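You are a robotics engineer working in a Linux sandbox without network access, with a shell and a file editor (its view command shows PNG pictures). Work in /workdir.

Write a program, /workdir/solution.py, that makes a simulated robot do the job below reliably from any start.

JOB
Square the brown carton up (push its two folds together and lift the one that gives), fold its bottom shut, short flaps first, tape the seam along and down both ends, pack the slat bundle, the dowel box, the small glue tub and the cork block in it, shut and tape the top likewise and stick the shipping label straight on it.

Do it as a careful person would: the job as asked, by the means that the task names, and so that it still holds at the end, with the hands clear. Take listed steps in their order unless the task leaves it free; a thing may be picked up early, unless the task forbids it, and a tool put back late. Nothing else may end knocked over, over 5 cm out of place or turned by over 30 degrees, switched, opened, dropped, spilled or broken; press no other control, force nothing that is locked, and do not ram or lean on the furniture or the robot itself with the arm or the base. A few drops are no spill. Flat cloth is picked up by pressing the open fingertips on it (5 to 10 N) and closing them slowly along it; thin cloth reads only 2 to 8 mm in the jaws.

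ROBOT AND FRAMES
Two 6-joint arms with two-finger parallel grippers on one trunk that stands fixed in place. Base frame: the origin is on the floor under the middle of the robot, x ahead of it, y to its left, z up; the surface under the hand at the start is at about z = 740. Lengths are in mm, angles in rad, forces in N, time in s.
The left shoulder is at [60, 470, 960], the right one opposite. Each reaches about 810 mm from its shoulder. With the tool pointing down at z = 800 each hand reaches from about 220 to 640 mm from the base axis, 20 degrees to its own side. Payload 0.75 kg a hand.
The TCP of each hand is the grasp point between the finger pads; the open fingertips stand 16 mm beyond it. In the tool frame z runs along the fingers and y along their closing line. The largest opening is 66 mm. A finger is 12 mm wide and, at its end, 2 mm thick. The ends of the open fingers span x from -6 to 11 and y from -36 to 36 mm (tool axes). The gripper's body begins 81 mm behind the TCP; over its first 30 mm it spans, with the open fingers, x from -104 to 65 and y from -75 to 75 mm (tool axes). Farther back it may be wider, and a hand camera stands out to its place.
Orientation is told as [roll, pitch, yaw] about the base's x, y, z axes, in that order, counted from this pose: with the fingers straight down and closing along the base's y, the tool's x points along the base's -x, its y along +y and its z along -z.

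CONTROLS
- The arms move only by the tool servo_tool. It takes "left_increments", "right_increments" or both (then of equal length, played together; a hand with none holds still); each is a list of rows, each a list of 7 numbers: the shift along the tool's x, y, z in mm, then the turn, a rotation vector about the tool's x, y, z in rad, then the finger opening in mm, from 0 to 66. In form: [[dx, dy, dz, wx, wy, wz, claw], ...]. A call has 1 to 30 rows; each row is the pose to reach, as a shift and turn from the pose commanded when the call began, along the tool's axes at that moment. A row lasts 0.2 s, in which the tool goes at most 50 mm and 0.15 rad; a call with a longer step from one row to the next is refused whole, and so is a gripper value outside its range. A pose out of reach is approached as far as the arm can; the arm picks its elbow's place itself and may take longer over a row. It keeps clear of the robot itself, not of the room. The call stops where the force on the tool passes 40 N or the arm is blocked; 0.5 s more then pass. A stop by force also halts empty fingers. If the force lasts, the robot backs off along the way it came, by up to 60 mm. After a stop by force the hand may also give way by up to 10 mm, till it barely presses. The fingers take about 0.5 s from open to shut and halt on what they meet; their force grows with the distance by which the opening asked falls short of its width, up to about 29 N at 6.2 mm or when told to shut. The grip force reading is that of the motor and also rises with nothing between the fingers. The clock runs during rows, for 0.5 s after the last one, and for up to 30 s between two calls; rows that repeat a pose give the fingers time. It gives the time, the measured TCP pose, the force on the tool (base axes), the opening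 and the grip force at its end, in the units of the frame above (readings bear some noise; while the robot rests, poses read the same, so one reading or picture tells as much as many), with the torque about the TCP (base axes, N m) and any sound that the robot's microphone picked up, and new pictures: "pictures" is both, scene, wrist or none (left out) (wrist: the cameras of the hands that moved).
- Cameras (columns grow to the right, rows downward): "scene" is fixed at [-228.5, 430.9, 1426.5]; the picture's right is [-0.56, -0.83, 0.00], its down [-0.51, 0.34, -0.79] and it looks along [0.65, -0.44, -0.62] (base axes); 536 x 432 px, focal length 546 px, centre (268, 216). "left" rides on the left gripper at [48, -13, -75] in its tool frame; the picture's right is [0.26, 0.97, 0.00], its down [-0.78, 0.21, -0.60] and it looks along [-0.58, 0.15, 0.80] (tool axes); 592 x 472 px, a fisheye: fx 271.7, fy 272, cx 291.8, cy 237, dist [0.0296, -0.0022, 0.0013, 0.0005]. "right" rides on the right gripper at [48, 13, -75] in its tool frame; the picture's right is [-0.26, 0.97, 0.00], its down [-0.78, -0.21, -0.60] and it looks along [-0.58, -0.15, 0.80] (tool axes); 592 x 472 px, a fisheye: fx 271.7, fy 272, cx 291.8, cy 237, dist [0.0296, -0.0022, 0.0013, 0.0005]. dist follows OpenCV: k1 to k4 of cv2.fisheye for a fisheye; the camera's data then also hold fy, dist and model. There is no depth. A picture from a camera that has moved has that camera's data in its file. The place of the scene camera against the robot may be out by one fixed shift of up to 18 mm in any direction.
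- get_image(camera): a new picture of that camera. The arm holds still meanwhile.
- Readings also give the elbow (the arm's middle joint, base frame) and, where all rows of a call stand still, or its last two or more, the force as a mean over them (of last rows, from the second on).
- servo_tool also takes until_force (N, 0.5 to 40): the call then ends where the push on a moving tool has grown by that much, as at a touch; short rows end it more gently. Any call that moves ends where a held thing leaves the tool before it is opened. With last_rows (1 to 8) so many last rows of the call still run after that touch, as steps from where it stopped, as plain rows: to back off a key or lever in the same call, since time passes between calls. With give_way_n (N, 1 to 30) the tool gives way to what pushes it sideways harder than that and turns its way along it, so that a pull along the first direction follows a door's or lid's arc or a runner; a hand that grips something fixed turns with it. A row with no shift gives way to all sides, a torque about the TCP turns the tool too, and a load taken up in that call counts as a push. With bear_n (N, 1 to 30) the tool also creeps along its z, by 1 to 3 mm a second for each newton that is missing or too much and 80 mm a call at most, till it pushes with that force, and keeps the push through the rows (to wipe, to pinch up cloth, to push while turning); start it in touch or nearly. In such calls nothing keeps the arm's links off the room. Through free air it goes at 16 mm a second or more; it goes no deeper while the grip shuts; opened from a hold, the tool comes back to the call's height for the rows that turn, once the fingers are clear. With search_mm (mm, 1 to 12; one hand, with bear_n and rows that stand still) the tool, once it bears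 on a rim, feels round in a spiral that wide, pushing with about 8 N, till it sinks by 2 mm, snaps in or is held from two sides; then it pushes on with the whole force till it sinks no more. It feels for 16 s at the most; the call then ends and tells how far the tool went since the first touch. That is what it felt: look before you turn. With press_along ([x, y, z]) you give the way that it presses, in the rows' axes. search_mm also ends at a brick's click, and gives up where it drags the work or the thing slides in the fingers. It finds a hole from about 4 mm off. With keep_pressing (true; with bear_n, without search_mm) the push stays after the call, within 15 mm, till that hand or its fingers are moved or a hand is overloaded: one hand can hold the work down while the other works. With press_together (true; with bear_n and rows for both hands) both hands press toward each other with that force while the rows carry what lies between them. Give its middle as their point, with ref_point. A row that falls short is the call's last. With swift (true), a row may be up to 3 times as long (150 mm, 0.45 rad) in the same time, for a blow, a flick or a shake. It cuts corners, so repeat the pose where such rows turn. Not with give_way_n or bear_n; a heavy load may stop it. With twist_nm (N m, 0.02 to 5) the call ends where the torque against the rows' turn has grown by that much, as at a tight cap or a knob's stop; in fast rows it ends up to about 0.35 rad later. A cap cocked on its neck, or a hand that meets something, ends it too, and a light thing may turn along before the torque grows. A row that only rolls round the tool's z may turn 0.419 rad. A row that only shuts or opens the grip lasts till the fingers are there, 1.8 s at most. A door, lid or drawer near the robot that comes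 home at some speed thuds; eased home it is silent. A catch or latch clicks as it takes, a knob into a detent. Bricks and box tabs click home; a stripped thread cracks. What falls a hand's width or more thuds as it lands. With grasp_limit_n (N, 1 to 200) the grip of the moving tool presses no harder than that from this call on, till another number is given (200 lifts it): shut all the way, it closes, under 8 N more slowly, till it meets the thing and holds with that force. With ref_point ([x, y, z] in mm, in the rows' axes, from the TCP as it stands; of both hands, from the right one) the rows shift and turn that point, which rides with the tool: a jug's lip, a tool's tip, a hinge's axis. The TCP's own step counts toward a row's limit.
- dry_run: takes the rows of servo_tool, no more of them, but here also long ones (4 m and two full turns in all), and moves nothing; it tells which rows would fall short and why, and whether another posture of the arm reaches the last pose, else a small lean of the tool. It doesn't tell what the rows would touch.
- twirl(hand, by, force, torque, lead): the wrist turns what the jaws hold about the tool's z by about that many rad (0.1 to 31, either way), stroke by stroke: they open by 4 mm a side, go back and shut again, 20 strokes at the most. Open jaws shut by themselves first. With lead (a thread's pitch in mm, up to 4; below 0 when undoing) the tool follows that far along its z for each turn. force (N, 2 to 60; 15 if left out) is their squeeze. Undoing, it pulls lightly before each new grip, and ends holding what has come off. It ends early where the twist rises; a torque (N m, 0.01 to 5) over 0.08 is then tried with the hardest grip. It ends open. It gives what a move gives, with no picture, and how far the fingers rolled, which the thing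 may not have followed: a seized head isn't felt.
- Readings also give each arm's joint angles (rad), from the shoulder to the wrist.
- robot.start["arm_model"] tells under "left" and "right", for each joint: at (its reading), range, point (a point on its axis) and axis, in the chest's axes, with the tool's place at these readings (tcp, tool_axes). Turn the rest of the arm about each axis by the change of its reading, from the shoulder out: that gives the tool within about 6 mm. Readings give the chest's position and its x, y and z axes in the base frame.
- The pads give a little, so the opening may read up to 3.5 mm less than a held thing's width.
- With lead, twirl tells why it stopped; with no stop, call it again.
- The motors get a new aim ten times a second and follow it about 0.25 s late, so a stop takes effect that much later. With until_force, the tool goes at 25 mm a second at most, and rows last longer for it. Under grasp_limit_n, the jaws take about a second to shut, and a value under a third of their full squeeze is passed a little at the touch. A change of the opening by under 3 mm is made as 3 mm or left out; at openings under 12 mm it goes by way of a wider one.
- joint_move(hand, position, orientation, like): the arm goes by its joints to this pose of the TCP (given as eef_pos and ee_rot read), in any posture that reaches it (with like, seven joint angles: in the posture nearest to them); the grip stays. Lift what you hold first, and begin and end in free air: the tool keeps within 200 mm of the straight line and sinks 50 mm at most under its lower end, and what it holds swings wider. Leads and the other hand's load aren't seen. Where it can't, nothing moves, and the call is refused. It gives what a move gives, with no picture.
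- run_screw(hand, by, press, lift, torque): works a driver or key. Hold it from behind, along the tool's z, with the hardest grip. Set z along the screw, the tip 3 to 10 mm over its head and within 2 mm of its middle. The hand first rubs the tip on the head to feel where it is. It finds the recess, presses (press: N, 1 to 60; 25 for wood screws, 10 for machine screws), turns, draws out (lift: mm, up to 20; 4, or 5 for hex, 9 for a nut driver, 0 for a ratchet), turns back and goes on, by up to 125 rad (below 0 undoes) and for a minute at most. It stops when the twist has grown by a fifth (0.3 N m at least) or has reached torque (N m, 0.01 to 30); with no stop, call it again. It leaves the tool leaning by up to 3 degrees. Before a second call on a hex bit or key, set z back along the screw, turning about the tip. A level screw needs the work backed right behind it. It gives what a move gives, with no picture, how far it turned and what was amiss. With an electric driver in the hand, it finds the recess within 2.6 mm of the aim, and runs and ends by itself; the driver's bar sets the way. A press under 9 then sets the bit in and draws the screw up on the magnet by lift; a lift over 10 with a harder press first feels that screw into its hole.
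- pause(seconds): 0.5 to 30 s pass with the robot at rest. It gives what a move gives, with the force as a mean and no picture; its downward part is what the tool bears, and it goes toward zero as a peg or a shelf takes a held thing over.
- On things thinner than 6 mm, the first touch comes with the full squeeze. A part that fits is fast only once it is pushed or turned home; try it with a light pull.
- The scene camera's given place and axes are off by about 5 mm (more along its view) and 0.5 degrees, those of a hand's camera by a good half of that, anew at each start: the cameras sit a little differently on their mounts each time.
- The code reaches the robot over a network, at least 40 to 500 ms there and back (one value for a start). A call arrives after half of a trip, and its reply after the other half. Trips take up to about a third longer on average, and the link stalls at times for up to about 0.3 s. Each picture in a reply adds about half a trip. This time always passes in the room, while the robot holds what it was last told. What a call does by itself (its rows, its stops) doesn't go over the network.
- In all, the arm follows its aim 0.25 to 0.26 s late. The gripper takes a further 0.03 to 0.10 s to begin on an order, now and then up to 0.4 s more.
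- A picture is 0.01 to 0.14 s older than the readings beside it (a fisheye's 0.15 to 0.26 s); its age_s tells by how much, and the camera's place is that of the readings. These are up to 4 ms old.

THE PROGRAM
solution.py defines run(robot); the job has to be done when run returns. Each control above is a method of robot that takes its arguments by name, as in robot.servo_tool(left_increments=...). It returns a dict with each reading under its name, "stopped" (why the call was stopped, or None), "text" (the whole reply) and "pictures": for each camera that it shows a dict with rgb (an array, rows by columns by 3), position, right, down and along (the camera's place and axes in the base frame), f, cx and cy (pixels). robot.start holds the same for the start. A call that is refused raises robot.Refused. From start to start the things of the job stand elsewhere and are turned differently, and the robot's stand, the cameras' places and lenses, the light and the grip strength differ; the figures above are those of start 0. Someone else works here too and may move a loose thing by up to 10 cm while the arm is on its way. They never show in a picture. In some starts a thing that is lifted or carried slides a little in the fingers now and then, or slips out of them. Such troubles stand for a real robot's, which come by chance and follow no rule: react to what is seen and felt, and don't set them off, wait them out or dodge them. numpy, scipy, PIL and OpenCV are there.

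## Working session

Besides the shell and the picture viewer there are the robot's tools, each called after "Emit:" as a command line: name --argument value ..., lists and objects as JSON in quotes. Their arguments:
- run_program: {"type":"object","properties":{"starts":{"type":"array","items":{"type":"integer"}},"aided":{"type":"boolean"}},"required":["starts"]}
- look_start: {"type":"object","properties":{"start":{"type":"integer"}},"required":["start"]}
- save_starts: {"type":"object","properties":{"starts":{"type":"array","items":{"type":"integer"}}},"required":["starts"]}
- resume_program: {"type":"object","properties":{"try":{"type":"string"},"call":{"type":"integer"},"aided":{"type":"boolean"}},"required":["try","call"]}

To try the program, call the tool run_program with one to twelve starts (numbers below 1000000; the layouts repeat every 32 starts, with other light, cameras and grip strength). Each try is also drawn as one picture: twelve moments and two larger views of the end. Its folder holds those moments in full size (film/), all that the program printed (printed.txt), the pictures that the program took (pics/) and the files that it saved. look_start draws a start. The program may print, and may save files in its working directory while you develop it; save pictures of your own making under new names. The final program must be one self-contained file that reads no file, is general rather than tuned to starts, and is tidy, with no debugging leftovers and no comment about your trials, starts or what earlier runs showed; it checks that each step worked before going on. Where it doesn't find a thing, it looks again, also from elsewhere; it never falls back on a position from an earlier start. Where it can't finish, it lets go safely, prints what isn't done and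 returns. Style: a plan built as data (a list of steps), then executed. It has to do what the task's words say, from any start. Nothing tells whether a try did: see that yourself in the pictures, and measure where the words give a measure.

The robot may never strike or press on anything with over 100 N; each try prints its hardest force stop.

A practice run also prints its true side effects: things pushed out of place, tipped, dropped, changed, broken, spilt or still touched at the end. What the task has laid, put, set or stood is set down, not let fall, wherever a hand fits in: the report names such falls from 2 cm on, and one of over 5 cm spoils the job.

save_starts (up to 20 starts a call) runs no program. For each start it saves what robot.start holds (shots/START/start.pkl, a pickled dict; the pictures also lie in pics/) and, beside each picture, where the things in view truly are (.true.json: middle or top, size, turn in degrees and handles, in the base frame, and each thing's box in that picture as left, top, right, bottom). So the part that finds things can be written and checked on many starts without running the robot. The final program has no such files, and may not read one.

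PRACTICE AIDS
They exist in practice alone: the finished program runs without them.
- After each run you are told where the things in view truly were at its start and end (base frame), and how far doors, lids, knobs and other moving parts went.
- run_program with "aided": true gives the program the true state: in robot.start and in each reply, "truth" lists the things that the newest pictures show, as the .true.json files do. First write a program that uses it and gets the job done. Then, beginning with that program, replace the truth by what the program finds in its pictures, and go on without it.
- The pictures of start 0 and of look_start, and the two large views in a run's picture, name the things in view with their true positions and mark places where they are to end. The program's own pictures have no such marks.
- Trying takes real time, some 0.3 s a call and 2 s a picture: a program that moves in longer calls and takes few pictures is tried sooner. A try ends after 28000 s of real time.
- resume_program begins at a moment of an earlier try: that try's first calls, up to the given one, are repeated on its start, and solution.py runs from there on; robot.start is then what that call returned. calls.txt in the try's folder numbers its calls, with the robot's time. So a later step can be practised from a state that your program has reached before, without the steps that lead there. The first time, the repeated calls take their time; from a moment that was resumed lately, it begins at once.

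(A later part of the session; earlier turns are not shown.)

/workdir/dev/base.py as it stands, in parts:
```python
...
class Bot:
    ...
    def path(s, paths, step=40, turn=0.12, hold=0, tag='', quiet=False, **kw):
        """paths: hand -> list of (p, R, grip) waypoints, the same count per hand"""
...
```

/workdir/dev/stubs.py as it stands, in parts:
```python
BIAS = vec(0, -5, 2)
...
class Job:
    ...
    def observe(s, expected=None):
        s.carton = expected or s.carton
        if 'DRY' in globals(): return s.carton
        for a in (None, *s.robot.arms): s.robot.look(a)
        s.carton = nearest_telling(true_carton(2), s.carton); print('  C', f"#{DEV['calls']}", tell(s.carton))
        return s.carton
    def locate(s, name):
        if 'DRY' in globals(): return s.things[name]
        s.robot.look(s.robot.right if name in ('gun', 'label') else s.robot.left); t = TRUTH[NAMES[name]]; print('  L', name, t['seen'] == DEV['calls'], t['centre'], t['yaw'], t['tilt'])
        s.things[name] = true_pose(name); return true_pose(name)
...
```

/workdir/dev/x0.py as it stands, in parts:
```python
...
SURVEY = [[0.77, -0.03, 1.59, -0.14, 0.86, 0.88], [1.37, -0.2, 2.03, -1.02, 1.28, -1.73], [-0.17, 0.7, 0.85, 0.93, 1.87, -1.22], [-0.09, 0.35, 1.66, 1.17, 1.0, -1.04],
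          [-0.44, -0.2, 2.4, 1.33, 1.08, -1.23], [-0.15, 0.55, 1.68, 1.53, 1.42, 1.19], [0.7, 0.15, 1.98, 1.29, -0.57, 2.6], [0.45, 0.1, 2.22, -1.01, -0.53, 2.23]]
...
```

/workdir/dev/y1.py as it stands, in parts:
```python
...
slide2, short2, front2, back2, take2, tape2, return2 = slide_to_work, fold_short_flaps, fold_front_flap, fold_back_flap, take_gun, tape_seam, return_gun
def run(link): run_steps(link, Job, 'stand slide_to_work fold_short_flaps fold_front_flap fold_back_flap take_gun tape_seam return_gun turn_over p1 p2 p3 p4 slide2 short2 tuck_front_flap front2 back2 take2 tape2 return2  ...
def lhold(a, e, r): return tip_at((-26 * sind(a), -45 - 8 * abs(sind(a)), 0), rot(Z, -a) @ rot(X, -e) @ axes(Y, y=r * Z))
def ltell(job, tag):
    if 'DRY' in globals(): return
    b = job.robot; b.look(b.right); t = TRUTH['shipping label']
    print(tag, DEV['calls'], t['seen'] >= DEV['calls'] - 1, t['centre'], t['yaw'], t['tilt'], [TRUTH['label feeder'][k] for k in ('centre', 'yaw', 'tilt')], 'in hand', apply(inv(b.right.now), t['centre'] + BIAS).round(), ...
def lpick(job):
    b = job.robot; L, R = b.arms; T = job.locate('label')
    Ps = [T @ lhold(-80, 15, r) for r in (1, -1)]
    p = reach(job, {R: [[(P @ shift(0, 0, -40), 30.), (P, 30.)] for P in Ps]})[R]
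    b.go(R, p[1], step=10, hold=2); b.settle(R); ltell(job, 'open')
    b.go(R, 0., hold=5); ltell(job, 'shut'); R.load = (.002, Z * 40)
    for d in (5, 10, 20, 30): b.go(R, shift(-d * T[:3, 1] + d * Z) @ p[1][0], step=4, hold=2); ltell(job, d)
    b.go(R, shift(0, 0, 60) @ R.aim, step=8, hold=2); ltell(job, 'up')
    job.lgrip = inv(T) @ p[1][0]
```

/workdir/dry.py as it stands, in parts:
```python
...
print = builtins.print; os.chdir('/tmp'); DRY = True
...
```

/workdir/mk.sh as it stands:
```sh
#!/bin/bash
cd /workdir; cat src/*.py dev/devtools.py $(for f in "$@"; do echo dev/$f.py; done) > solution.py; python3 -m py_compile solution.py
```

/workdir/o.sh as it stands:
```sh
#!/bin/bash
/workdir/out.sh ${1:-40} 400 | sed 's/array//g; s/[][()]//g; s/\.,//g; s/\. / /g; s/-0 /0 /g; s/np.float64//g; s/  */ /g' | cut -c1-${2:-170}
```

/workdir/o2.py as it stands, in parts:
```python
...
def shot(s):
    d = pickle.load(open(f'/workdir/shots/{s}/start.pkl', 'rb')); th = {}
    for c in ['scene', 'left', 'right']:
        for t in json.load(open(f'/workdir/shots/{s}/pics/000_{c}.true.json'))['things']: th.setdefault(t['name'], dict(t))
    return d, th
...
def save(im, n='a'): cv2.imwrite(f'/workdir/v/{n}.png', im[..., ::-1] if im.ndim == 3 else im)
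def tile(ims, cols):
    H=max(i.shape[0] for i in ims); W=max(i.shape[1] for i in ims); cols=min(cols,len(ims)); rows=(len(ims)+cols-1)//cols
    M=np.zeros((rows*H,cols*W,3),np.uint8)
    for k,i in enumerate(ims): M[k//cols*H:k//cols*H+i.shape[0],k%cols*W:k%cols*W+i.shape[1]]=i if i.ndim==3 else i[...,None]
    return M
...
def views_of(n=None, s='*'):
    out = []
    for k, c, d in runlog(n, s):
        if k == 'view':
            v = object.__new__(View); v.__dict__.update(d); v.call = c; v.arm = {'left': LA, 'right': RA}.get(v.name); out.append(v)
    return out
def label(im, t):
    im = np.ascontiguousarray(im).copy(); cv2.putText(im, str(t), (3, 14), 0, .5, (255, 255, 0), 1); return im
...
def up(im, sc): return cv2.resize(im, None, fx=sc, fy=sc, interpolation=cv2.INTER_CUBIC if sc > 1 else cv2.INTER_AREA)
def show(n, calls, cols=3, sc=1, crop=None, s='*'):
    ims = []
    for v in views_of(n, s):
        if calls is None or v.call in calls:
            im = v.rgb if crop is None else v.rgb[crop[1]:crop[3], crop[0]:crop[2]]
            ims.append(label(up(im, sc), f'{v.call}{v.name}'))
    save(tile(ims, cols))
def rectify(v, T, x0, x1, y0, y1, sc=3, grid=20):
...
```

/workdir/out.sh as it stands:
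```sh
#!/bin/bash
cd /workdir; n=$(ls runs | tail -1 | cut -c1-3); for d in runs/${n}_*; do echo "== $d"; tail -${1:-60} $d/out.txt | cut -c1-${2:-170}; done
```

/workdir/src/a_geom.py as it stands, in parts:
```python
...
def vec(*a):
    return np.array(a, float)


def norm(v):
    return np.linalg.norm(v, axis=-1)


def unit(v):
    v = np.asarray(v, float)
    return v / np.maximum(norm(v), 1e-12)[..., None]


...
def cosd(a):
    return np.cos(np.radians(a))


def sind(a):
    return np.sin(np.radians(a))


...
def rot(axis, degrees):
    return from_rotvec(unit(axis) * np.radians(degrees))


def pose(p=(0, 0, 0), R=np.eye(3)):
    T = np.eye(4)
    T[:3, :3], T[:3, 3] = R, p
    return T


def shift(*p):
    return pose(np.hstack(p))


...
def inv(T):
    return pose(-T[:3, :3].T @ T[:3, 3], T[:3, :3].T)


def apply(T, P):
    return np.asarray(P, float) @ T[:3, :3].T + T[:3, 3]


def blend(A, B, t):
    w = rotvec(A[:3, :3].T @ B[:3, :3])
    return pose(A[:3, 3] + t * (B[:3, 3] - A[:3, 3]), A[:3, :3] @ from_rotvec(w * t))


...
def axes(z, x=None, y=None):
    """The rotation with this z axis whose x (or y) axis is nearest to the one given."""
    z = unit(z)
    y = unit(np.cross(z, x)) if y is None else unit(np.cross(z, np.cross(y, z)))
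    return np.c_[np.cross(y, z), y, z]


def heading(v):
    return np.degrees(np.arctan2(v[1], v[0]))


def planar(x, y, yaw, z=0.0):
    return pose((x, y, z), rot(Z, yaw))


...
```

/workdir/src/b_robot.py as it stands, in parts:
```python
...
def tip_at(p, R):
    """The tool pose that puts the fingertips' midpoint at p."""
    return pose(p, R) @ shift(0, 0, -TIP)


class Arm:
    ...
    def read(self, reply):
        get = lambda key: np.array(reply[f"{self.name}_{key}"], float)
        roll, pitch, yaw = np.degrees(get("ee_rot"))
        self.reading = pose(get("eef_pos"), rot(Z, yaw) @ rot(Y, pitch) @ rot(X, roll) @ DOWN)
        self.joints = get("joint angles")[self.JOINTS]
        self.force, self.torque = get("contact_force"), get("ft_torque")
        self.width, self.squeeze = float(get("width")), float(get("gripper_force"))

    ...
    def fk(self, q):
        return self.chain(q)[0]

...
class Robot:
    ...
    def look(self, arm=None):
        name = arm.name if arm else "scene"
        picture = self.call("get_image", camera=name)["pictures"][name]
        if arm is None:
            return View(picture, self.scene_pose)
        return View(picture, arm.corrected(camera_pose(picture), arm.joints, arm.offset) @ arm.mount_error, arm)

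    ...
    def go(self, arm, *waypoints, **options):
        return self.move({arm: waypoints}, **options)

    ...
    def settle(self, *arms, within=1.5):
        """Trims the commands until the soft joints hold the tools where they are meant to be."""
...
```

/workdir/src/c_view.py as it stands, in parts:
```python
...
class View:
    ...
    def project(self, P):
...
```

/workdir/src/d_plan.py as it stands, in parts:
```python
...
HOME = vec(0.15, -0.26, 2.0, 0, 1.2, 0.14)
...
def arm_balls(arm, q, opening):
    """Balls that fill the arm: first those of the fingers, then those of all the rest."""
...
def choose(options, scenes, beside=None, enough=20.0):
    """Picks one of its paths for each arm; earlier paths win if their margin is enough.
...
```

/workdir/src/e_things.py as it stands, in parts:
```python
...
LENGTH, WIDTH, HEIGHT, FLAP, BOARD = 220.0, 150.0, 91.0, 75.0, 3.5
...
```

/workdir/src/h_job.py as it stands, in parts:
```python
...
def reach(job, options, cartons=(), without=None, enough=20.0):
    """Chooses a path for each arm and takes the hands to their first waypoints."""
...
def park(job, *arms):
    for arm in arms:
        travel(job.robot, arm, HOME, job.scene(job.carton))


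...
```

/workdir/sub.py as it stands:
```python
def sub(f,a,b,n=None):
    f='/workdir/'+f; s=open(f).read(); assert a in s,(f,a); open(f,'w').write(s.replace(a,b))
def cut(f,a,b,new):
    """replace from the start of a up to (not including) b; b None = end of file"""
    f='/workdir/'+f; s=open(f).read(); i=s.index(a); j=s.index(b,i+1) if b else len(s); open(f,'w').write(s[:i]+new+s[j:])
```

View /workdir/v/a.png

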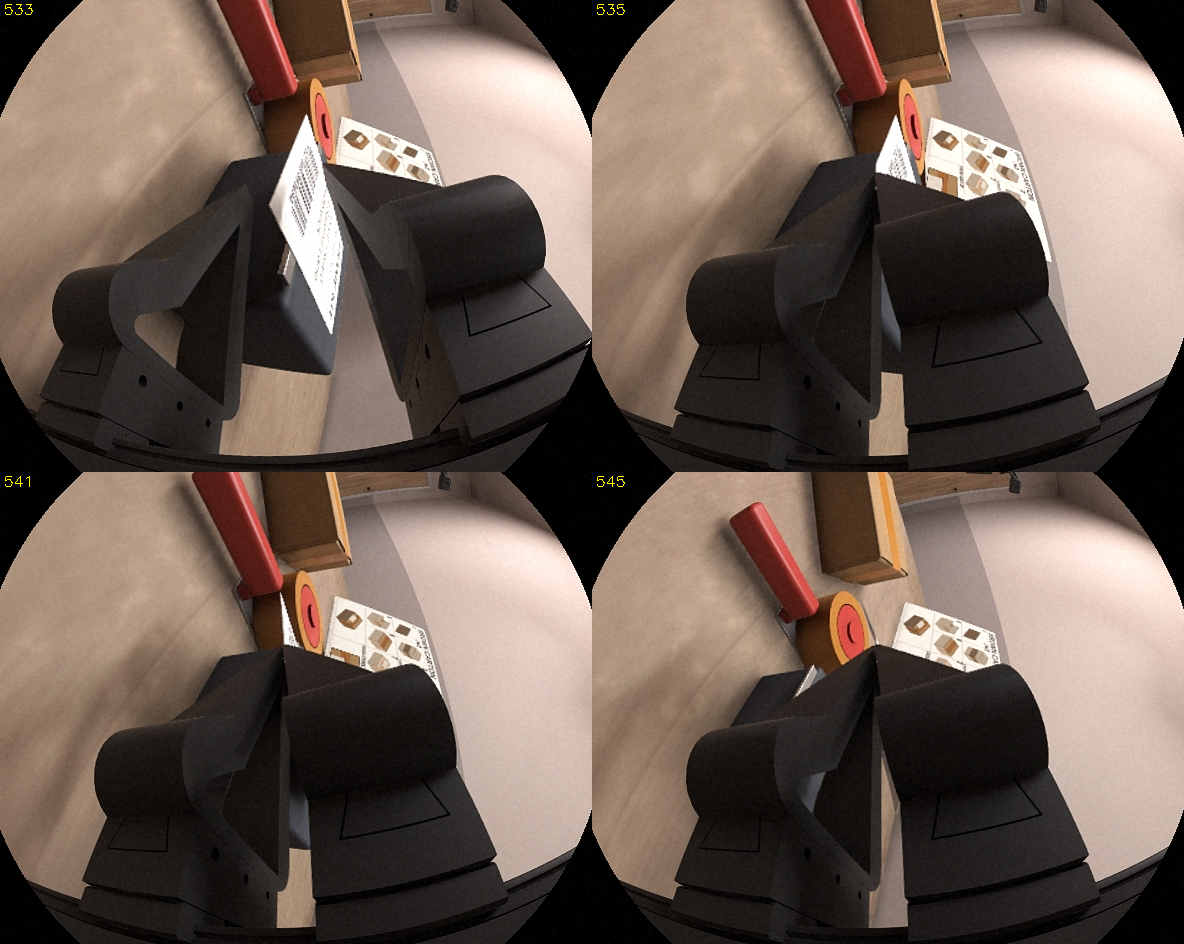

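View /workdir/runs/080_start15/film.png

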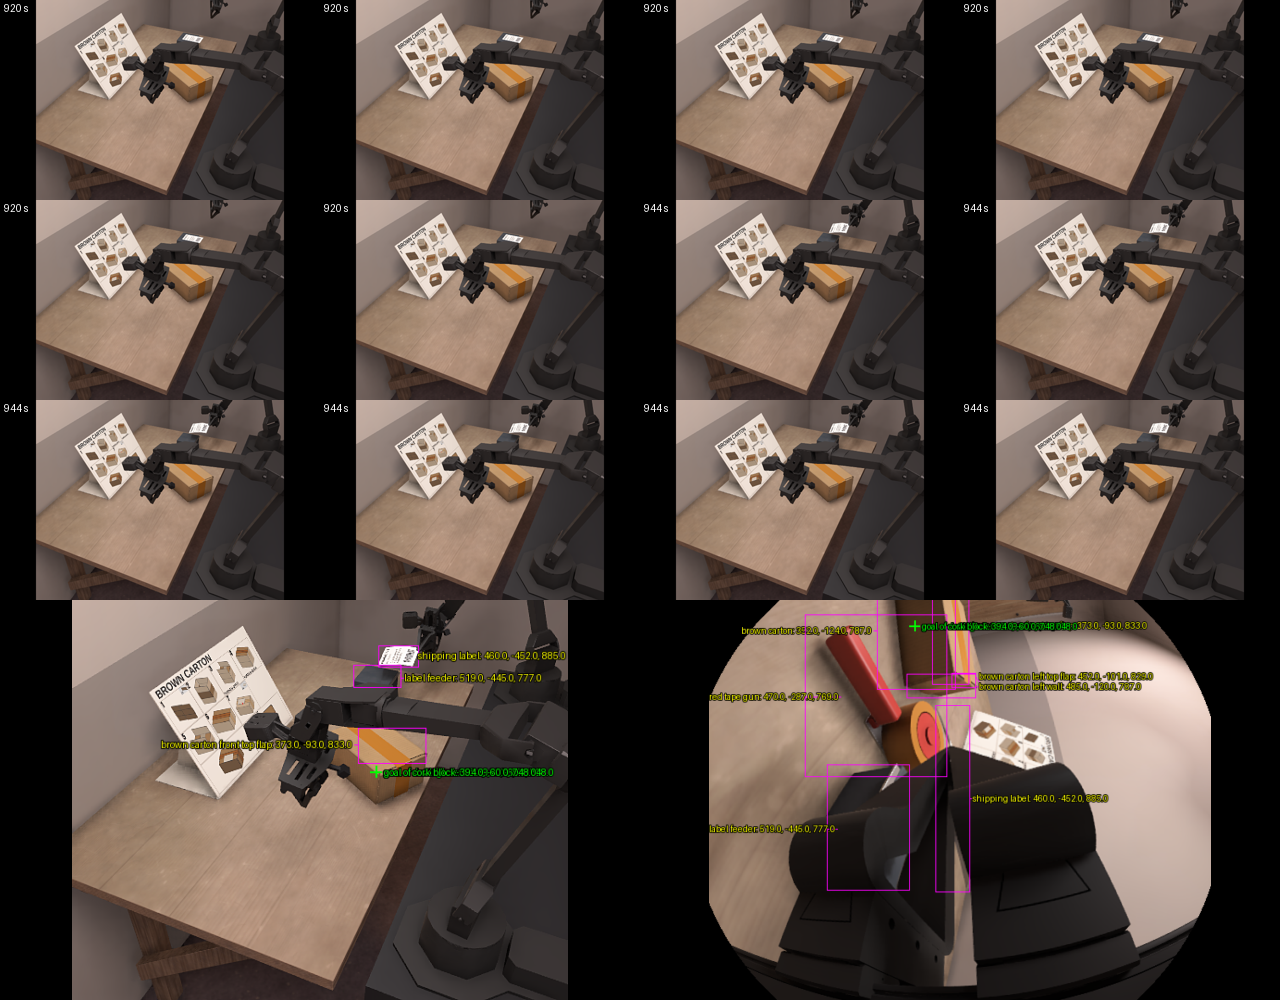

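```bash
cd /workdir && python3 - <<'EOF'
from sub import *
open('src/f_moves.py','a').write('''

def label_holds():
    """Tool poses, in the label's axes, that pinch the end that overhangs the feeder's bar."""
    return [tip_at((-26 * sind(side), -42 - 11.5 * sind(side) ** 2, 0), rot(Z, -side) @ rot(X, -slope) @ axes(Y, y=up * Z))
            @ shift(-2.5, 0, 0)
            for slope in (15, 25, 33) for side in (0, 30, -30, 55, -55, 80, -80, -95) for up in (1, -1)]


def label_paths(T, holds):
    """Ways in to the label's end from the side and then straight up with it."""
    return [[(shift(-40 * unit((T @ hold)[:3, 2] * (1, 1, 0))) @ T @ hold, 26.0), (T @ hold, 26.0),
             (shift(0, 0, 90) @ T @ hold, 0.0)] for hold in holds]


def press_paths(T, spots):
    """Ways to press both fingertips on each of these spots of the label."""
    return [[(T @ tip_at((x, y, height), R) @ shift(-6, 0, 0), 22.0, -force * Z)
             for x, y in spots for height, force in ((14, 0), (1, 0), (1, 14), (1, 14), (1, 0), (14, 0))]
            for R in (attitude(0, lean, roll) for lean in (8, 30, 45) for roll in (0, 180, -45, 135, -90, 90, 45, -135))]
''')
cut('dev/y1.py','def lpick',None,'''def lpick(job):
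    b = job.robot; L, R = b.arms; T = job.locate('label')
    job.observe()
    places = [job.carton.T @ planar(0, -30, yaw, HEIGHT / 2 + 2) for yaw in (90, -90)]
    scene = [job.scene(job.carton)]
    ms = [max(choose({R: label_paths(P, [h])}, scene)[0] for P in places) for h in label_holds()]
    print(np.reshape(ms, (3, 8, 2)).max(2).round())
    holds = [h for h, m in zip(label_holds(), ms) if m > 5]
    p = reach(job, {R: label_paths(T, holds)}, enough=10)[R]
    b.go(R, p[1], step=10, hold=2); b.settle(R)
    b.go(R, 0., hold=5); ltell(job, 'shut'); R.load = (.002, Z * 40)
    b.go(R, p[2], step=6, hold=2); ltell(job, 'up')
    job.lgrip = inv(T) @ p[1][0]
def lput(job):
    b = job.robot; L, R = b.arms
    def lt(tag):
        if 'DRY' in globals(): return
        b.look(L); b.look(R); t = TRUTH['shipping label']
        print(tag, DEV['calls'], t['seen'] >= DEV['calls'] - 1, apply(inv(job.carton.T), t['centre'] + BIAS).round(), round(t['yaw'] - heading(job.carton.T[:3, 0])), t['tilt'], t['foot_top_z'], b.heard); b.heard = ''
    places = [job.carton.T @ planar(0, -30, yaw, HEIGHT / 2 + 2) for yaw in (90, -90)]
    R.cargo = np.c_[apply(inv(job.lgrip), [(0, 20, -20)]), 50]
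    p = reach(job, {R: [[(T, 0.) for T, _ in path[::-1]] for P in places for path in label_paths(shift(0, 0, 6) @ P, [job.lgrip])]})[R]
    lt('over')
    b.go(R, blend(p[0][0], p[1][0], .7), step=6, hold=2); b.settle(R); lt('low')
    b.go(R, p[1], step=5, hold=2); b.settle(R); lt('down'); R.cargo = np.zeros((0, 4)); R.load = (0, 0 * Z)
    T = shift(0, 0, -6) @ p[1][0] @ inv(job.lgrip)
    q = reach(job, {L: press_paths(T, [(0, 25)])})[L]
    b.go(L, *q[:4], step=6, hold=2); lt('pressed')
    b.go(R, (shift(0, 0, 5) @ p[1][0], 12.), hold=3); lt('open')
    b.go(R, shift(0, 0, 5) @ p[2][0], step=6); lt('out')
    b.go(L, *q[4:], step=6); lt('off')
    park(job, R)
    q = reach(job, {L: press_paths(T, [(x, y) for y in (44, 22, 0, -22, -44) for x in (-18, 18)])})[L]
    b.go(L, *q, step=8); park(job, L); lt('end')
''')
sub('dev/y1.py',"return2 lpick'","return2 lpick lput'")
EOF
./mk.sh stubs y1 && python3 dry.py 77 return2
```

```text
[[-17.  -8. -39.   9. -39.  12. -16.  16.]
 [ -2.  14. -22.  20. -22.  20. -14.  18.]
 [ 11.  20.  -4.  20.  -4.  20.  -1.   7.]]
  pick 9.7 {'right': ([4], array([-0.56,  0.92,  1.48,  0.91,  1.77, -0.99]))}
ok lpick 13.2
  pick 18.4 {'right': ([1], array([ 0.91,  0.16,  2.45, -0.23, -0.78,  1.69]))}
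  pick 18.8 {'left': ([14], array([ 0.98,  0.91,  0.85,  0.24,  0.9 , -0.49]))}
  pick 18.2 {'left': ([21], array([ 1.12,  0.83,  1.11, -0.69,  0.6 ,  0.99]))}
ok lput 96.8
```

Emit:
resume_program --try "077_start15" --call 524 --aided true

```text
start 15: the program ran to its end; ended at 1032 s after 62 calls; force stops 0; side effects: none; picture: runs/081_start15/film.png
truly, at the start (base frame, mm): brown carton middle [433.0, 75.0, 742.0], turned -90.0 degrees; slat bundle middle [451.0, 364.0, 755.0], turned -178.0 degrees; brown carton inside top [393.0, 75.0, 818.0], turned -90.0 degrees; dowel box middle [431.0, 476.0, 757.0], turned 71.0 degrees; small glue tub middle [609.0, 54.0, 757.0], turned 3.0 degrees; cork block middle [610.0, 206.0, 754.0], turned 98.0 degrees; shipping label middle [493.0, -445.0, 815.0], turned -90.0 degrees; brown carton back bottom flap middle [349.0, -75.0, 751.0], turned to 0.0 degrees (shut 90.0, open 0.0); brown carton back wall middle [433.0, -75.0, 751.0], turned to 178.0 degrees (shut 90.0, open 0.0); brown carton left wall middle [433.0, 110.0, 748.0], turned to 2.0 degrees (shut 90.0, open 0.0); brown carton left top flap middle [513.0, 110.0, 748.0], turned to 0.0 degrees (shut 90.0, open 0.0); brown carton left bottom flap middle [353.0, 110.0, 748.0], turned to 0.0 degrees (shut 90.0, open 0.0); brown carton front bottom flap middle [349.0, 75.0, 742.0], turned to 0.0 degrees (shut 90.0, open 0.0); brown carton back top flap middle [517.0, -75.0, 751.0], turned to 0.0 degrees (shut 90.0, open 0.0); brown carton front top flap middle [517.0, 75.0, 742.0], turned to 0.0 degrees (shut 90.0, open 0.0); red tape gun middle [462.0, -291.0, 769.0], turned 10.0 degrees
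truly, at the end (base frame, mm): brown carton middle [354.0, -123.0, 787.0], turned 146.0 degrees; brown carton inside top [396.0, -59.0, 748.0], turned 146.0 degrees; shipping label middle [374.0, -82.0, 835.0], turned -123.0 degrees; label feeder middle [519.0, -445.0, 777.0], turned -90.0 degrees; red tape gun middle [470.0, -287.0, 769.0], turned 7.0 degrees; brown carton front top flap middle [375.0, -91.0, 833.0], turned to 90.2 degrees (shut 90.0, open 0.0); brown carton left top flap middle [455.0, -99.0, 829.0], turned to 89.8 degrees (shut 90.0, open 0.0); brown carton left wall middle [487.0, -119.0, 787.0], turned to 87.7 degrees (shut 90.0, open 0.0); brown carton back top flap middle [413.0, -24.0, 833.0], turned to 90.1 degrees (shut 90.0, open 0.0); brown carton right top flap middle [334.0, -15.0, 829.0], turned to 89.8 degrees (shut 90.0, open 0.0)
truly, parts that move: brown carton back bottom flap turns from 90 (shut) to 0 (open) degrees: 0 at the start, 0 to 0 on the way, 0 at the end; brown carton back wall turns from 90 (shut) to 0 (open) degrees: 178 at the start, 92.3 to 178 on the way, 92.3 at the end; brown carton left wall turns from 90 (shut) to 0 (open) degrees: 2 at the start, 2 to 87.7 on the way, 87.7 at the end; brown carton left top flap turns from 90 (shut) to 0 (open) degrees: 0 at the start, 0 to 89.9 on the way, 89.8 at the end; brown carton left bottom flap turns from 90 (shut) to 0 (open) degrees: 0 at the start, 0 to 0 on the way, 0 at the end; brown carton front bottom flap turns from 90 (shut) to 0 (open) degrees: 0 at the start, 0 to 0 on the way, 0 at the end; brown carton back top flap turns from 90 (shut) to 0 (open) degrees: 0 at the start, 0 to 90.2 on the way, 90.1 at the end; brown carton front top flap turns from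 90 (shut) to 0 (open) degrees: 0 at the start, 0 to 90.2 on the way, 90.2 at the end
```

```bash
cd /workdir && ./o.sh 30 200
```

```text
== runs/081_start15
restored 077_start15/ck_921.7_374.pkl return2 0.0
 L label True 493.0, -445.0, 815.0 -90.0 0
 C #528 392 -64 789 yaw -33.4 z 0 0 1 corner 92.3 90 90 90 90 90 90 90 90.
-17 -9 -39 9 -39 11 -16 16.
 -2 13 -22 20 -22 20 -15 17.
 11 20 -4 20 -5 20 -1 8.
 pick 9.7 {'right': 4, -0.56, 0.92, 1.48, 0.91, 1.77, -0.99}
shut 535 True 493.0, -445.0, 818.0 -90.0 0 519.0, -445.0, 777.0, -90.0, 0 in hand -53 7 37 F -4 2 4 0.0
up 537 True 491.0, -452.0, 890.0 -91.0 28 519.0, -445.0, 777.0, -90.0, 0 in hand -51 -11 36 F 7 -3 -3 0.0
CK lpick call 537 t=937
 pick 18.2 {'right': 1, 0.91, 0.16, 2.45, -0.23, -0.79, 1.69}
over 545 True -5 -37 124 -91 29 885.0, 937.0 heard: snap
low 549 True -3 -34 68 -91 24 835.0, 875.0 
down 554 True -3 -29 52 -90 3 835.0, 844.0 
 pick 18.8 {'left': 14, 0.98, 0.91, 0.85, 0.24, 0.91, -0.49}
pressed 559 True -2 -29 53 -90 6 835.0, 846.0 
open 562 True -2 -29 52 -90 5 835.0, 843.0 
out 565 True -2 -29 50 -90 5 835.0, 839.0 
off 568 True -2 -28 48 -90 0 835.0, 835.0 
 pick 18.2 {'left': 21, 1.12, 0.84, 1.11, -0.69, 0.61, 0.99}
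end 585 True -2 -29 48 -90 0 835.0, 835.0 
CK lput call 585 t=1032
```

```bash
cd /workdir; rm -f v/a.png; ./py - <<'EOF'
from o2 import *
vs=views_of(81)
print([(v.call,v.name) for v in vs])
show(81,[558,567,584,585],2)
for k,v in vs[-1].truth.items():
    if 'flap' not in k and 'wall' not in k: print(v)
EOF
grep -n "heard" runs/081*/calls.txt | tail -5; sed -n 530,540p runs/081*/calls.txt | cut -c1-200
```

```text
[(525, 'right'), (526, 'scene'), (527, 'left'), (528, 'right'), (535, 'right'), (537, 'right'), (544, 'left'), (545, 'right'), (548, 'left'), (549, 'right'), (553, 'left'), (554, 'right'), (558, 'left'), (559, 'right'), (561, 'left'), (562, 'right'), (564, 'left'), (565, 'right'), (567, 'left'), (568, 'right'), (584, 'left'), (585, 'right')]
{'name': 'brown carton', 'centre': [354.0, -123.0, 787.0], 'size': [220.0, 91.0, 4.0], 'yaw': 146.0, 'tilt': 90, 'foot_top_z': [742.0, 833.0], 'seen': 585}
{'name': 'brown carton inside', 'top': [396.0, -59.0, 748.0], 'size': [208.0, 138.0], 'yaw': 146.0, 'seen': 585}
{'name': 'shipping label', 'centre': [374.0, -82.0, 835.0], 'size': [76.0, 114.0, 0.0], 'yaw': -123.0, 'tilt': 0, 'foot_top_z': [835.0, 835.0], 'seen': 585}
{'name': 'label feeder', 'centre': [519.0, -445.0, 777.0], 'size': [120.0, 118.0, 75.0], 'yaw': -90.0, 'tilt': 0, 'foot_top_z': [740.0, 815.0], 'seen': 585}
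{'name': 'red tape gun', 'centre': [470.0, -287.0, 769.0], 'size': [307.0, 125.0, 58.0], 'yaw': 7.0, 'tilt': 0, 'foot_top_z': [740.0, 798.0], 'handles': [[379.0, -315.0, 769.0]], 'seen': 585}
{'name': 'slat bundle', 'centre': [356.0, -38.0, 762.0], 'size': [140.0, 46.0, 30.0], 'yaw': -123.0, 'tilt': 0, 'foot_top_z': [747.0, 777.0], 'seen': 511}
{'name': 'dowel box', 'centre': [412.0, -109.0, 764.0], 'size': [85.0, 52.0, 34.0], 'yaw': -122.0, 'tilt': 0, 'foot_top_z': [747.0, 781.0], 'seen': 498}
{'name': 'small glue tub', 'centre': [331.0, -66.0, 794.0], 'size': [55.0, 55.0, 34.0], 'yaw': -119.0, 'tilt': 0, 'foot_top_z': [777.0, 811.0], 'seen': 499}
{'name': 'cork block', 'centre': [413.0, -108.0, 795.0], 'size': [90.0, 50.0, 28.0], 'yaw': 57.0, 'tilt': 0, 'foot_top_z': [781.0, 809.0], 'seen': 524}
{'name': 'leaflet', 'centre': [797.0, 0.0, 873.0], 'size': [420.0, 193.0, 265.0], 'yaw': -90.0, 'tilt': 0, 'foot_top_z': [740.0, 1005.0], 'seen': 581}
530 926.2 s servo_tool
531 928.0 s servo_tool
532 929.7 s servo_tool
533 930.7 s servo_tool
534 932.6 s servo_tool
535 932.7 s get_image
536 936.7 s servo_tool
537 936.8 s get_image
538 939.5 s servo_tool
539 941.6 s servo_tool
540 942.5 s servo_tool
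```

View /workdir/v/a.png

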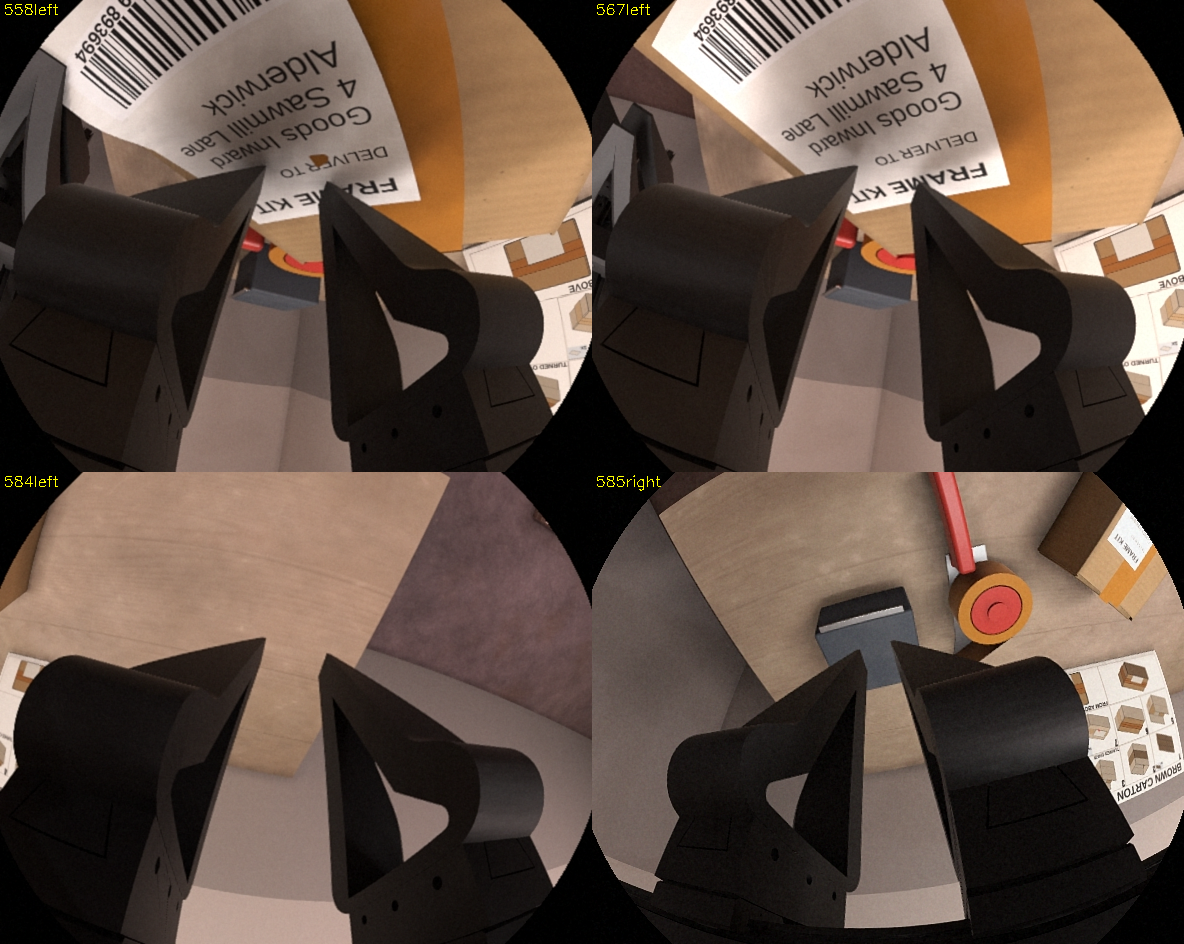

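```bash
cd /workdir && rm -f v/a.png; ./py - <<'EOF'
from o2 import *
best=[]
T=pose((797,-5,875),axes(vec(-cosd(30),0,sind(30)),x=-Y))
for n in (74,76,81,69,64):
    for v in views_of(n):
        if v.arm is None: continue
        P=apply(T,[(140,-100,0),(0,0,0)]); uv=v.project(P)
        if (uv>20).all() and (uv<(570,450)).all() and all(v.rgb[int(b)-3:int(b)+3,int(a)-3:int(a)+3].mean()>110 for a,b in uv):
            d=v.eye-P[0]; best.append((norm(d)/max(unit(d)@T[:3,2],.1)**.5,n,v.call,v))
best.sort(key=lambda b:b[0]); print([b[:3] for b in best[:4]])
save(rectify(best[0][3],T,-230,230,-170,170,2.2,0))
EOF
```

```text
[(np.float64(441.58769786455474), 74, 244), (np.float64(570.5005372523793), 76, 458), (np.float64(924.9052897818445), 74, 224), (np.float64(927.3994546406358), 81, 527)]
```

View /workdir/v/a.png

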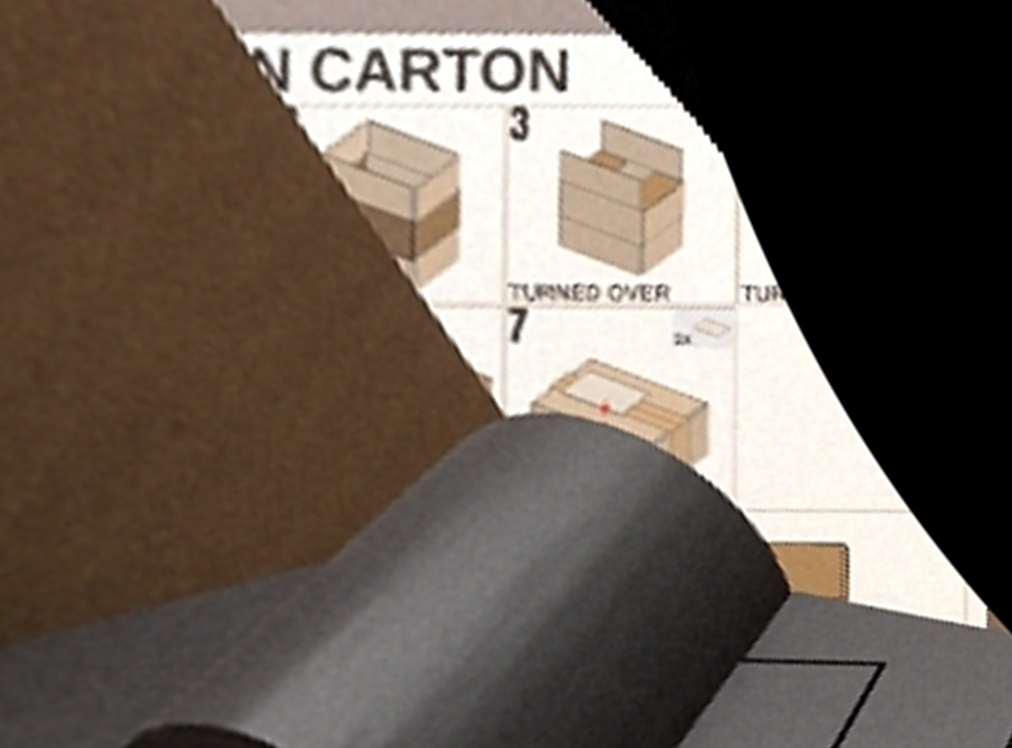

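```bash
cd /workdir && rm -f v/a.png; ./py - <<'EOF'
from o2 import *
T=pose((797,-5,875),axes(vec(-cosd(30),0,sind(30)),x=-Y))
vs={v.call:v for v in views_of(81)}
save(tile([rectify(vs[c],T,-230,230,-170,170,1.3,0) for c in (567,527,526)],3)[:, :1200])
EOF
```

```text
(no output)
```

View /workdir/v/a.png

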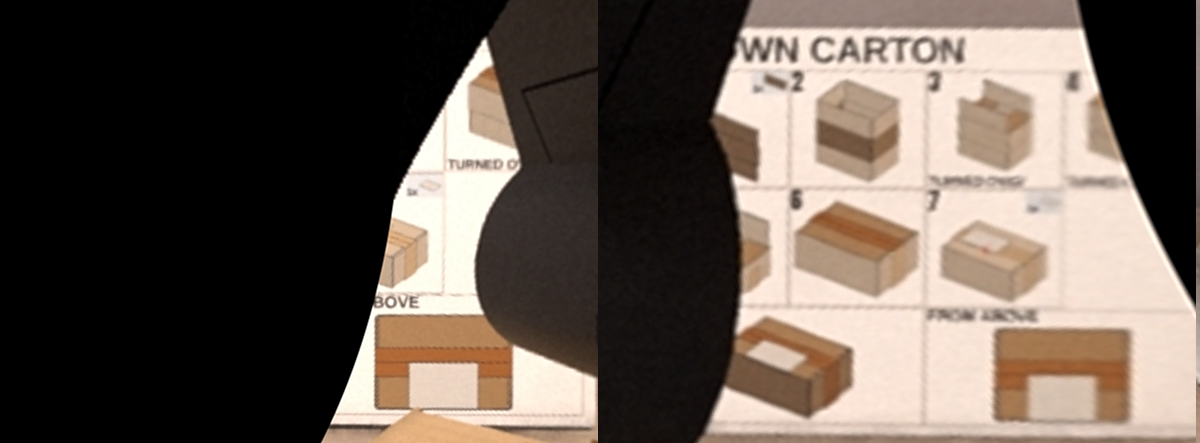

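```bash
cd /workdir; cat runs/033*/out.txt | cut -c1-180 | head -30; cat runs/019*/out.txt | cut -c1-180 | head -20; rm -f v/a.png; ./py - <<'EOF'
from o2 import *
print([(v.call,v.name) for v in views_of(33)])
show(33,None,3,.66)
EOF
```

```text
restored 019_start15/ck_87.0_435.pkl square 0.1
98 #51 l [439.  79. 754.] err [ 5.9  5.2 -0. ] [ 0.1 -0.2  0.7] F [-4. 10.  6.] w 0.0 24.7
98 #51 r [ 433. -123.  928.] err [-3.   3.3  0.6] [-0.1  0.1  0.5] F [-2. -3.  6.] w 65.5 0.0
  T (97.5, 82.5) #52 carton [441.0, -39.0, 743.0] yaw -90.0 tilt 1 lw=98 bw=82 lbf=0 bbf=0 ltf=0 btf=0 rbf=0 rw=98 rtf=-0
  T (97.3, 82.7) #55 carton [440.0, -40.0, 742.0] yaw -90.0 tilt 0 lw=97 bw=83 lbf=0 bbf=0 btf=0 fbf=0 rbf=0 rw=97 rtf=-0
140 #56 r [443. -34. 887.] err [ 7.2 -1.9 11.4] [ 0.7 -0.6 -0.4] F [ -7. -10.  14.] w 65.3 0.0
  T (135.0, 45.0) #57 carton [445.0, -39.0, 742.0] yaw -89.0 tilt 0 lw=135 bw=45 lbf=0 bbf=0 btf=0 fbf=0 rbf=0 rw=135 rtf=-0
100 #58 r [ 434. -118.  926.] err [-1.8  3.1 -1.6] [-0.2  0.3  0.5] F [6. 5. 3.] w 65.5 0.0
  T (104.3, 75.7) #59 carton [437.0, -53.0, 742.0] yaw -89.0 tilt 0 lw=104 bw=76 lbf=0 bbf=0 btf=0 fbf=0 rbf=0 rw=104 rtf=-0
  T (82.2, 97.8) #61 carton [437.0, -53.0, 742.0] yaw -89.0 tilt 0 lw=82 bw=98 lbf=0 bbf=0 btf=0 rbf=0 rw=82 rtf=-0
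CK more call 62 t=114
restored 008_start15/ck_53.2_372.pkl cal 0.0
table [433.17 193.62 742.3 ] [ 431.28 -200.    741.77]
748 contact [ 432.02 -178.42  747.12]
748 #36 l [435. 201. 756.] err [1.8 0.1 1.8] [-0.2 -0.6 -0.3] F [-4. 26. 10.] w 0.0 26.6
748 #36 r [ 432. -149.  791.] err [-0.9 -0.9 -1.3] [-0.3  0.1  0.4] F [  2. -19.  -4.] w 66.0 0.6
  T (2.0, 178.0) #37 carton [434.0, 87.0, 748.0] yaw -90.0 tilt 3 lbf=0 lw=2 ltf=0 bbf=0 fbf=-0 bw=178 btf=0 ftf=-0
750 contact [ 433.54 -178.98  748.08]
750 #42 l [435. 200. 756.] err [ 2.3 -1.2  1.8] [-0.1 -0.7 -0.5] F [-2. 23.  7.] w 0.0 26.0
750 #42 r [ 432. -150.  791.] err [-0.9 -1.8 -2.8] [-0.6  0.2  0.6] F [  2. -20.  -5.] w 66.0 0.1
  T (2.0, 178.0) #43 carton [437.0, 86.0, 748.0] yaw -89.0 tilt 3 lbf=0 lw=2 ltf=0 bbf=0 fbf=0 bw=178 btf=0 ftf=0
752 contact [ 432.87 -179.67  750.92]
752 #48 l [436. 200. 756.] err [ 3.  -1.5  1.7] [-0.  -0.6 -0.3] F [-3. 23.  7.] w 0.0 26.6
752 #48 r [ 433. -149.  796.] err [-0.3 -0.9 -0.1] [-0.5  0.   0.4] F [  1. -20.  -3.] w 66.0 0.4
  T (10.0, 170.0) #49 carton [438.0, 85.0, 742.0] yaw -89.0 tilt 0 lbf=0 lw=10 ltf=0 bbf=0 fbf=0 bw=170 btf=0 ftf=0
CK square call 49 t=87
[(52, 'right'), (55, 'left'), (57, 'left'), (59, 'left'), (61, 'left'), (62, 'scene')]
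```

View /workdir/v/a.png

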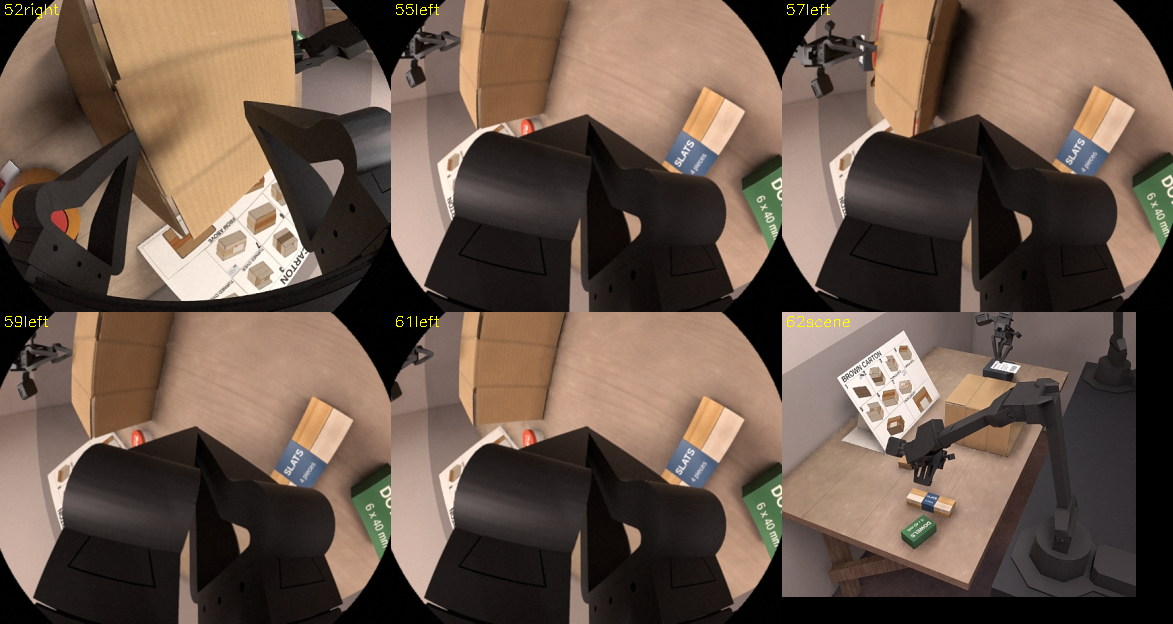

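```bash
cd /workdir && rm -f v/a.png; ./py - <<'EOF'
from o2 import *
exec(open('dev/x0.py').read())
for q in SURVEY+[HOME]:
    q=vec(*q); T=LA.fk(q); C=T@LA.mount; B=arm_balls(LA,q,66)
    print(T[:3,3].round(), 'cam',C[:3,3].round(),C[:3,2].round(2),'minz',(B[:,2]-B[:,3]).min().round(),'maxx',(B[:,0]+B[:,3]).max().round(), 'miny',(B[:,1]-B[:,3]).min().round())
import glob; print(glob.glob('runs/008*'))
vs=views_of(8,15); print(len(vs))
save(tile([label(up(v.rgb,.4),v.call) for v in vs],5))
EOF
```

```text
[ 421.  149. 1116.] cam [ 339.  158. 1151.] [ 0.93 -0.07 -0.36] minz 1039.0 maxx 455.0 miny 111.0
[ 283.  191. 1077.] cam [ 250.  188. 1160.] [ 0.33  0.02 -0.94] minz 1040.0 maxx 303.0 miny 110.0
[ 561.  401. 1042.] cam [ 541.  487. 1056.] [ 0.26 -0.96 -0.13] minz 994.0 maxx 656.0 miny 381.0
[572. 361. 989.] cam [ 498.  408. 1004.] [ 0.85 -0.5  -0.14] minz 957.0 maxx 619.0 miny 326.0
[ 398.  440. 1000.] cam [ 313.  467. 1012.] [ 0.96 -0.27 -0.12] minz 966.0 maxx 421.0 miny 404.0
[548. 344. 976.] cam [ 555.  416. 1028.] [-0.11 -0.78 -0.61] minz 880.0 maxx 601.0 miny 321.0
[ 522.  217. 1025.] cam [ 468.  257. 1083.] [ 0.57 -0.48 -0.67] minz 961.0 maxx 539.0 miny 151.0
[447. 188. 970.] cam [ 369.  210. 1007.] [ 0.89 -0.21 -0.41] minz 931.0 maxx 481.0 miny 161.0
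[ 373.  423. 1019.] cam [ 310.  413. 1082.] [ 0.73  0.12 -0.68] minz 1003.0 maxx 461.0 miny 349.0
['runs/008_start15']
28
```

View /workdir/v/a.png

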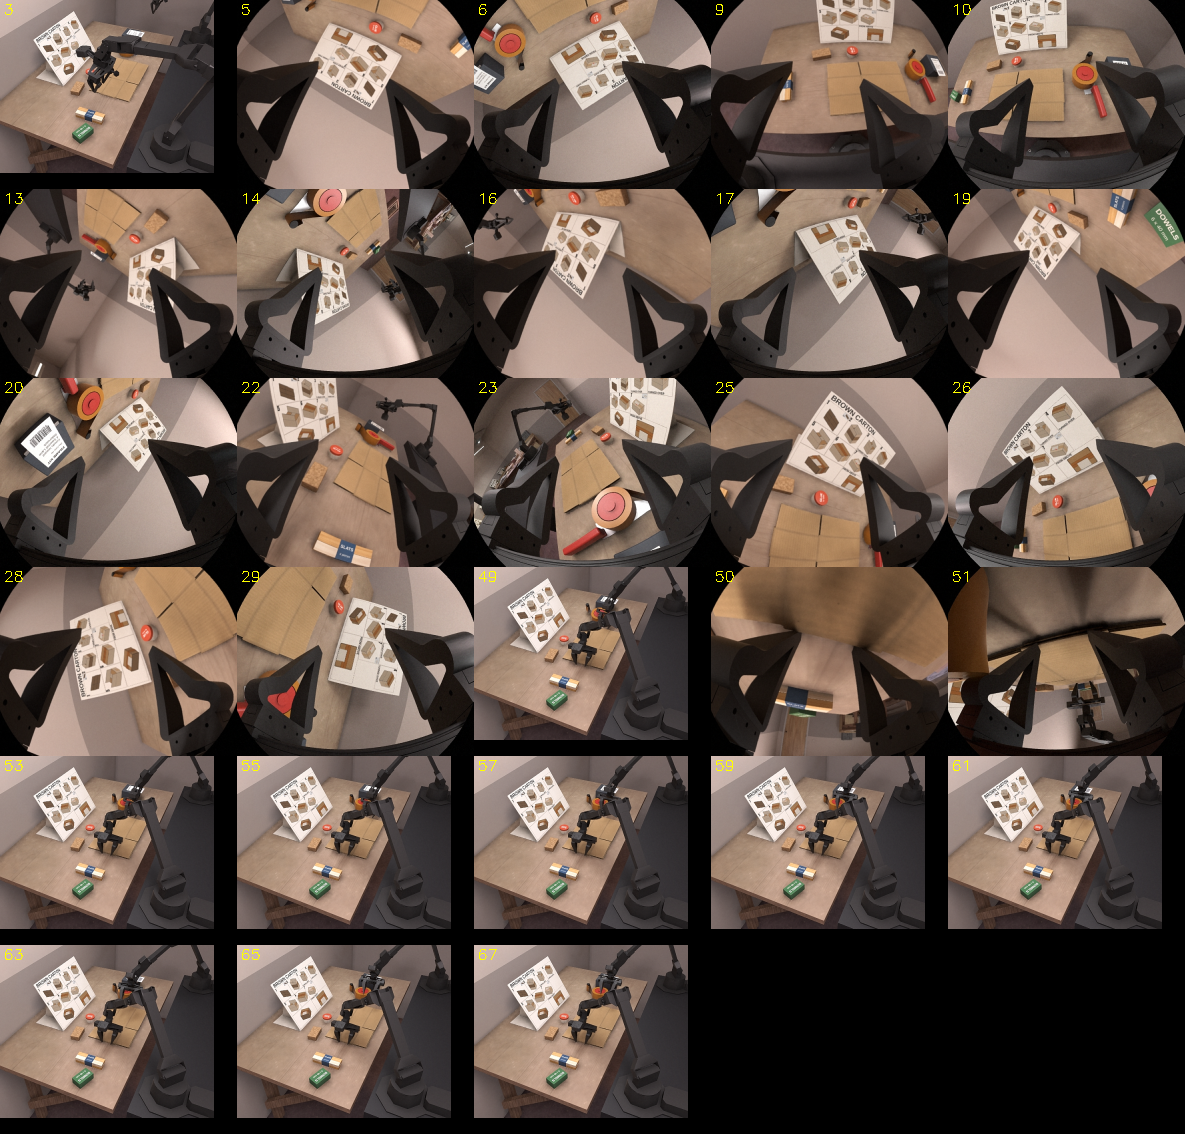

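```bash
cd /workdir && rm -f v/b.png; ./py - <<'EOF'
from o2 import *
save(tile([label(up(np.asarray(shot(s)[0]['pictures']['scene']['rgb'],np.uint8),.33),s) for s in range(32)],7),'b')
EOF
```

```text
(no output)
```

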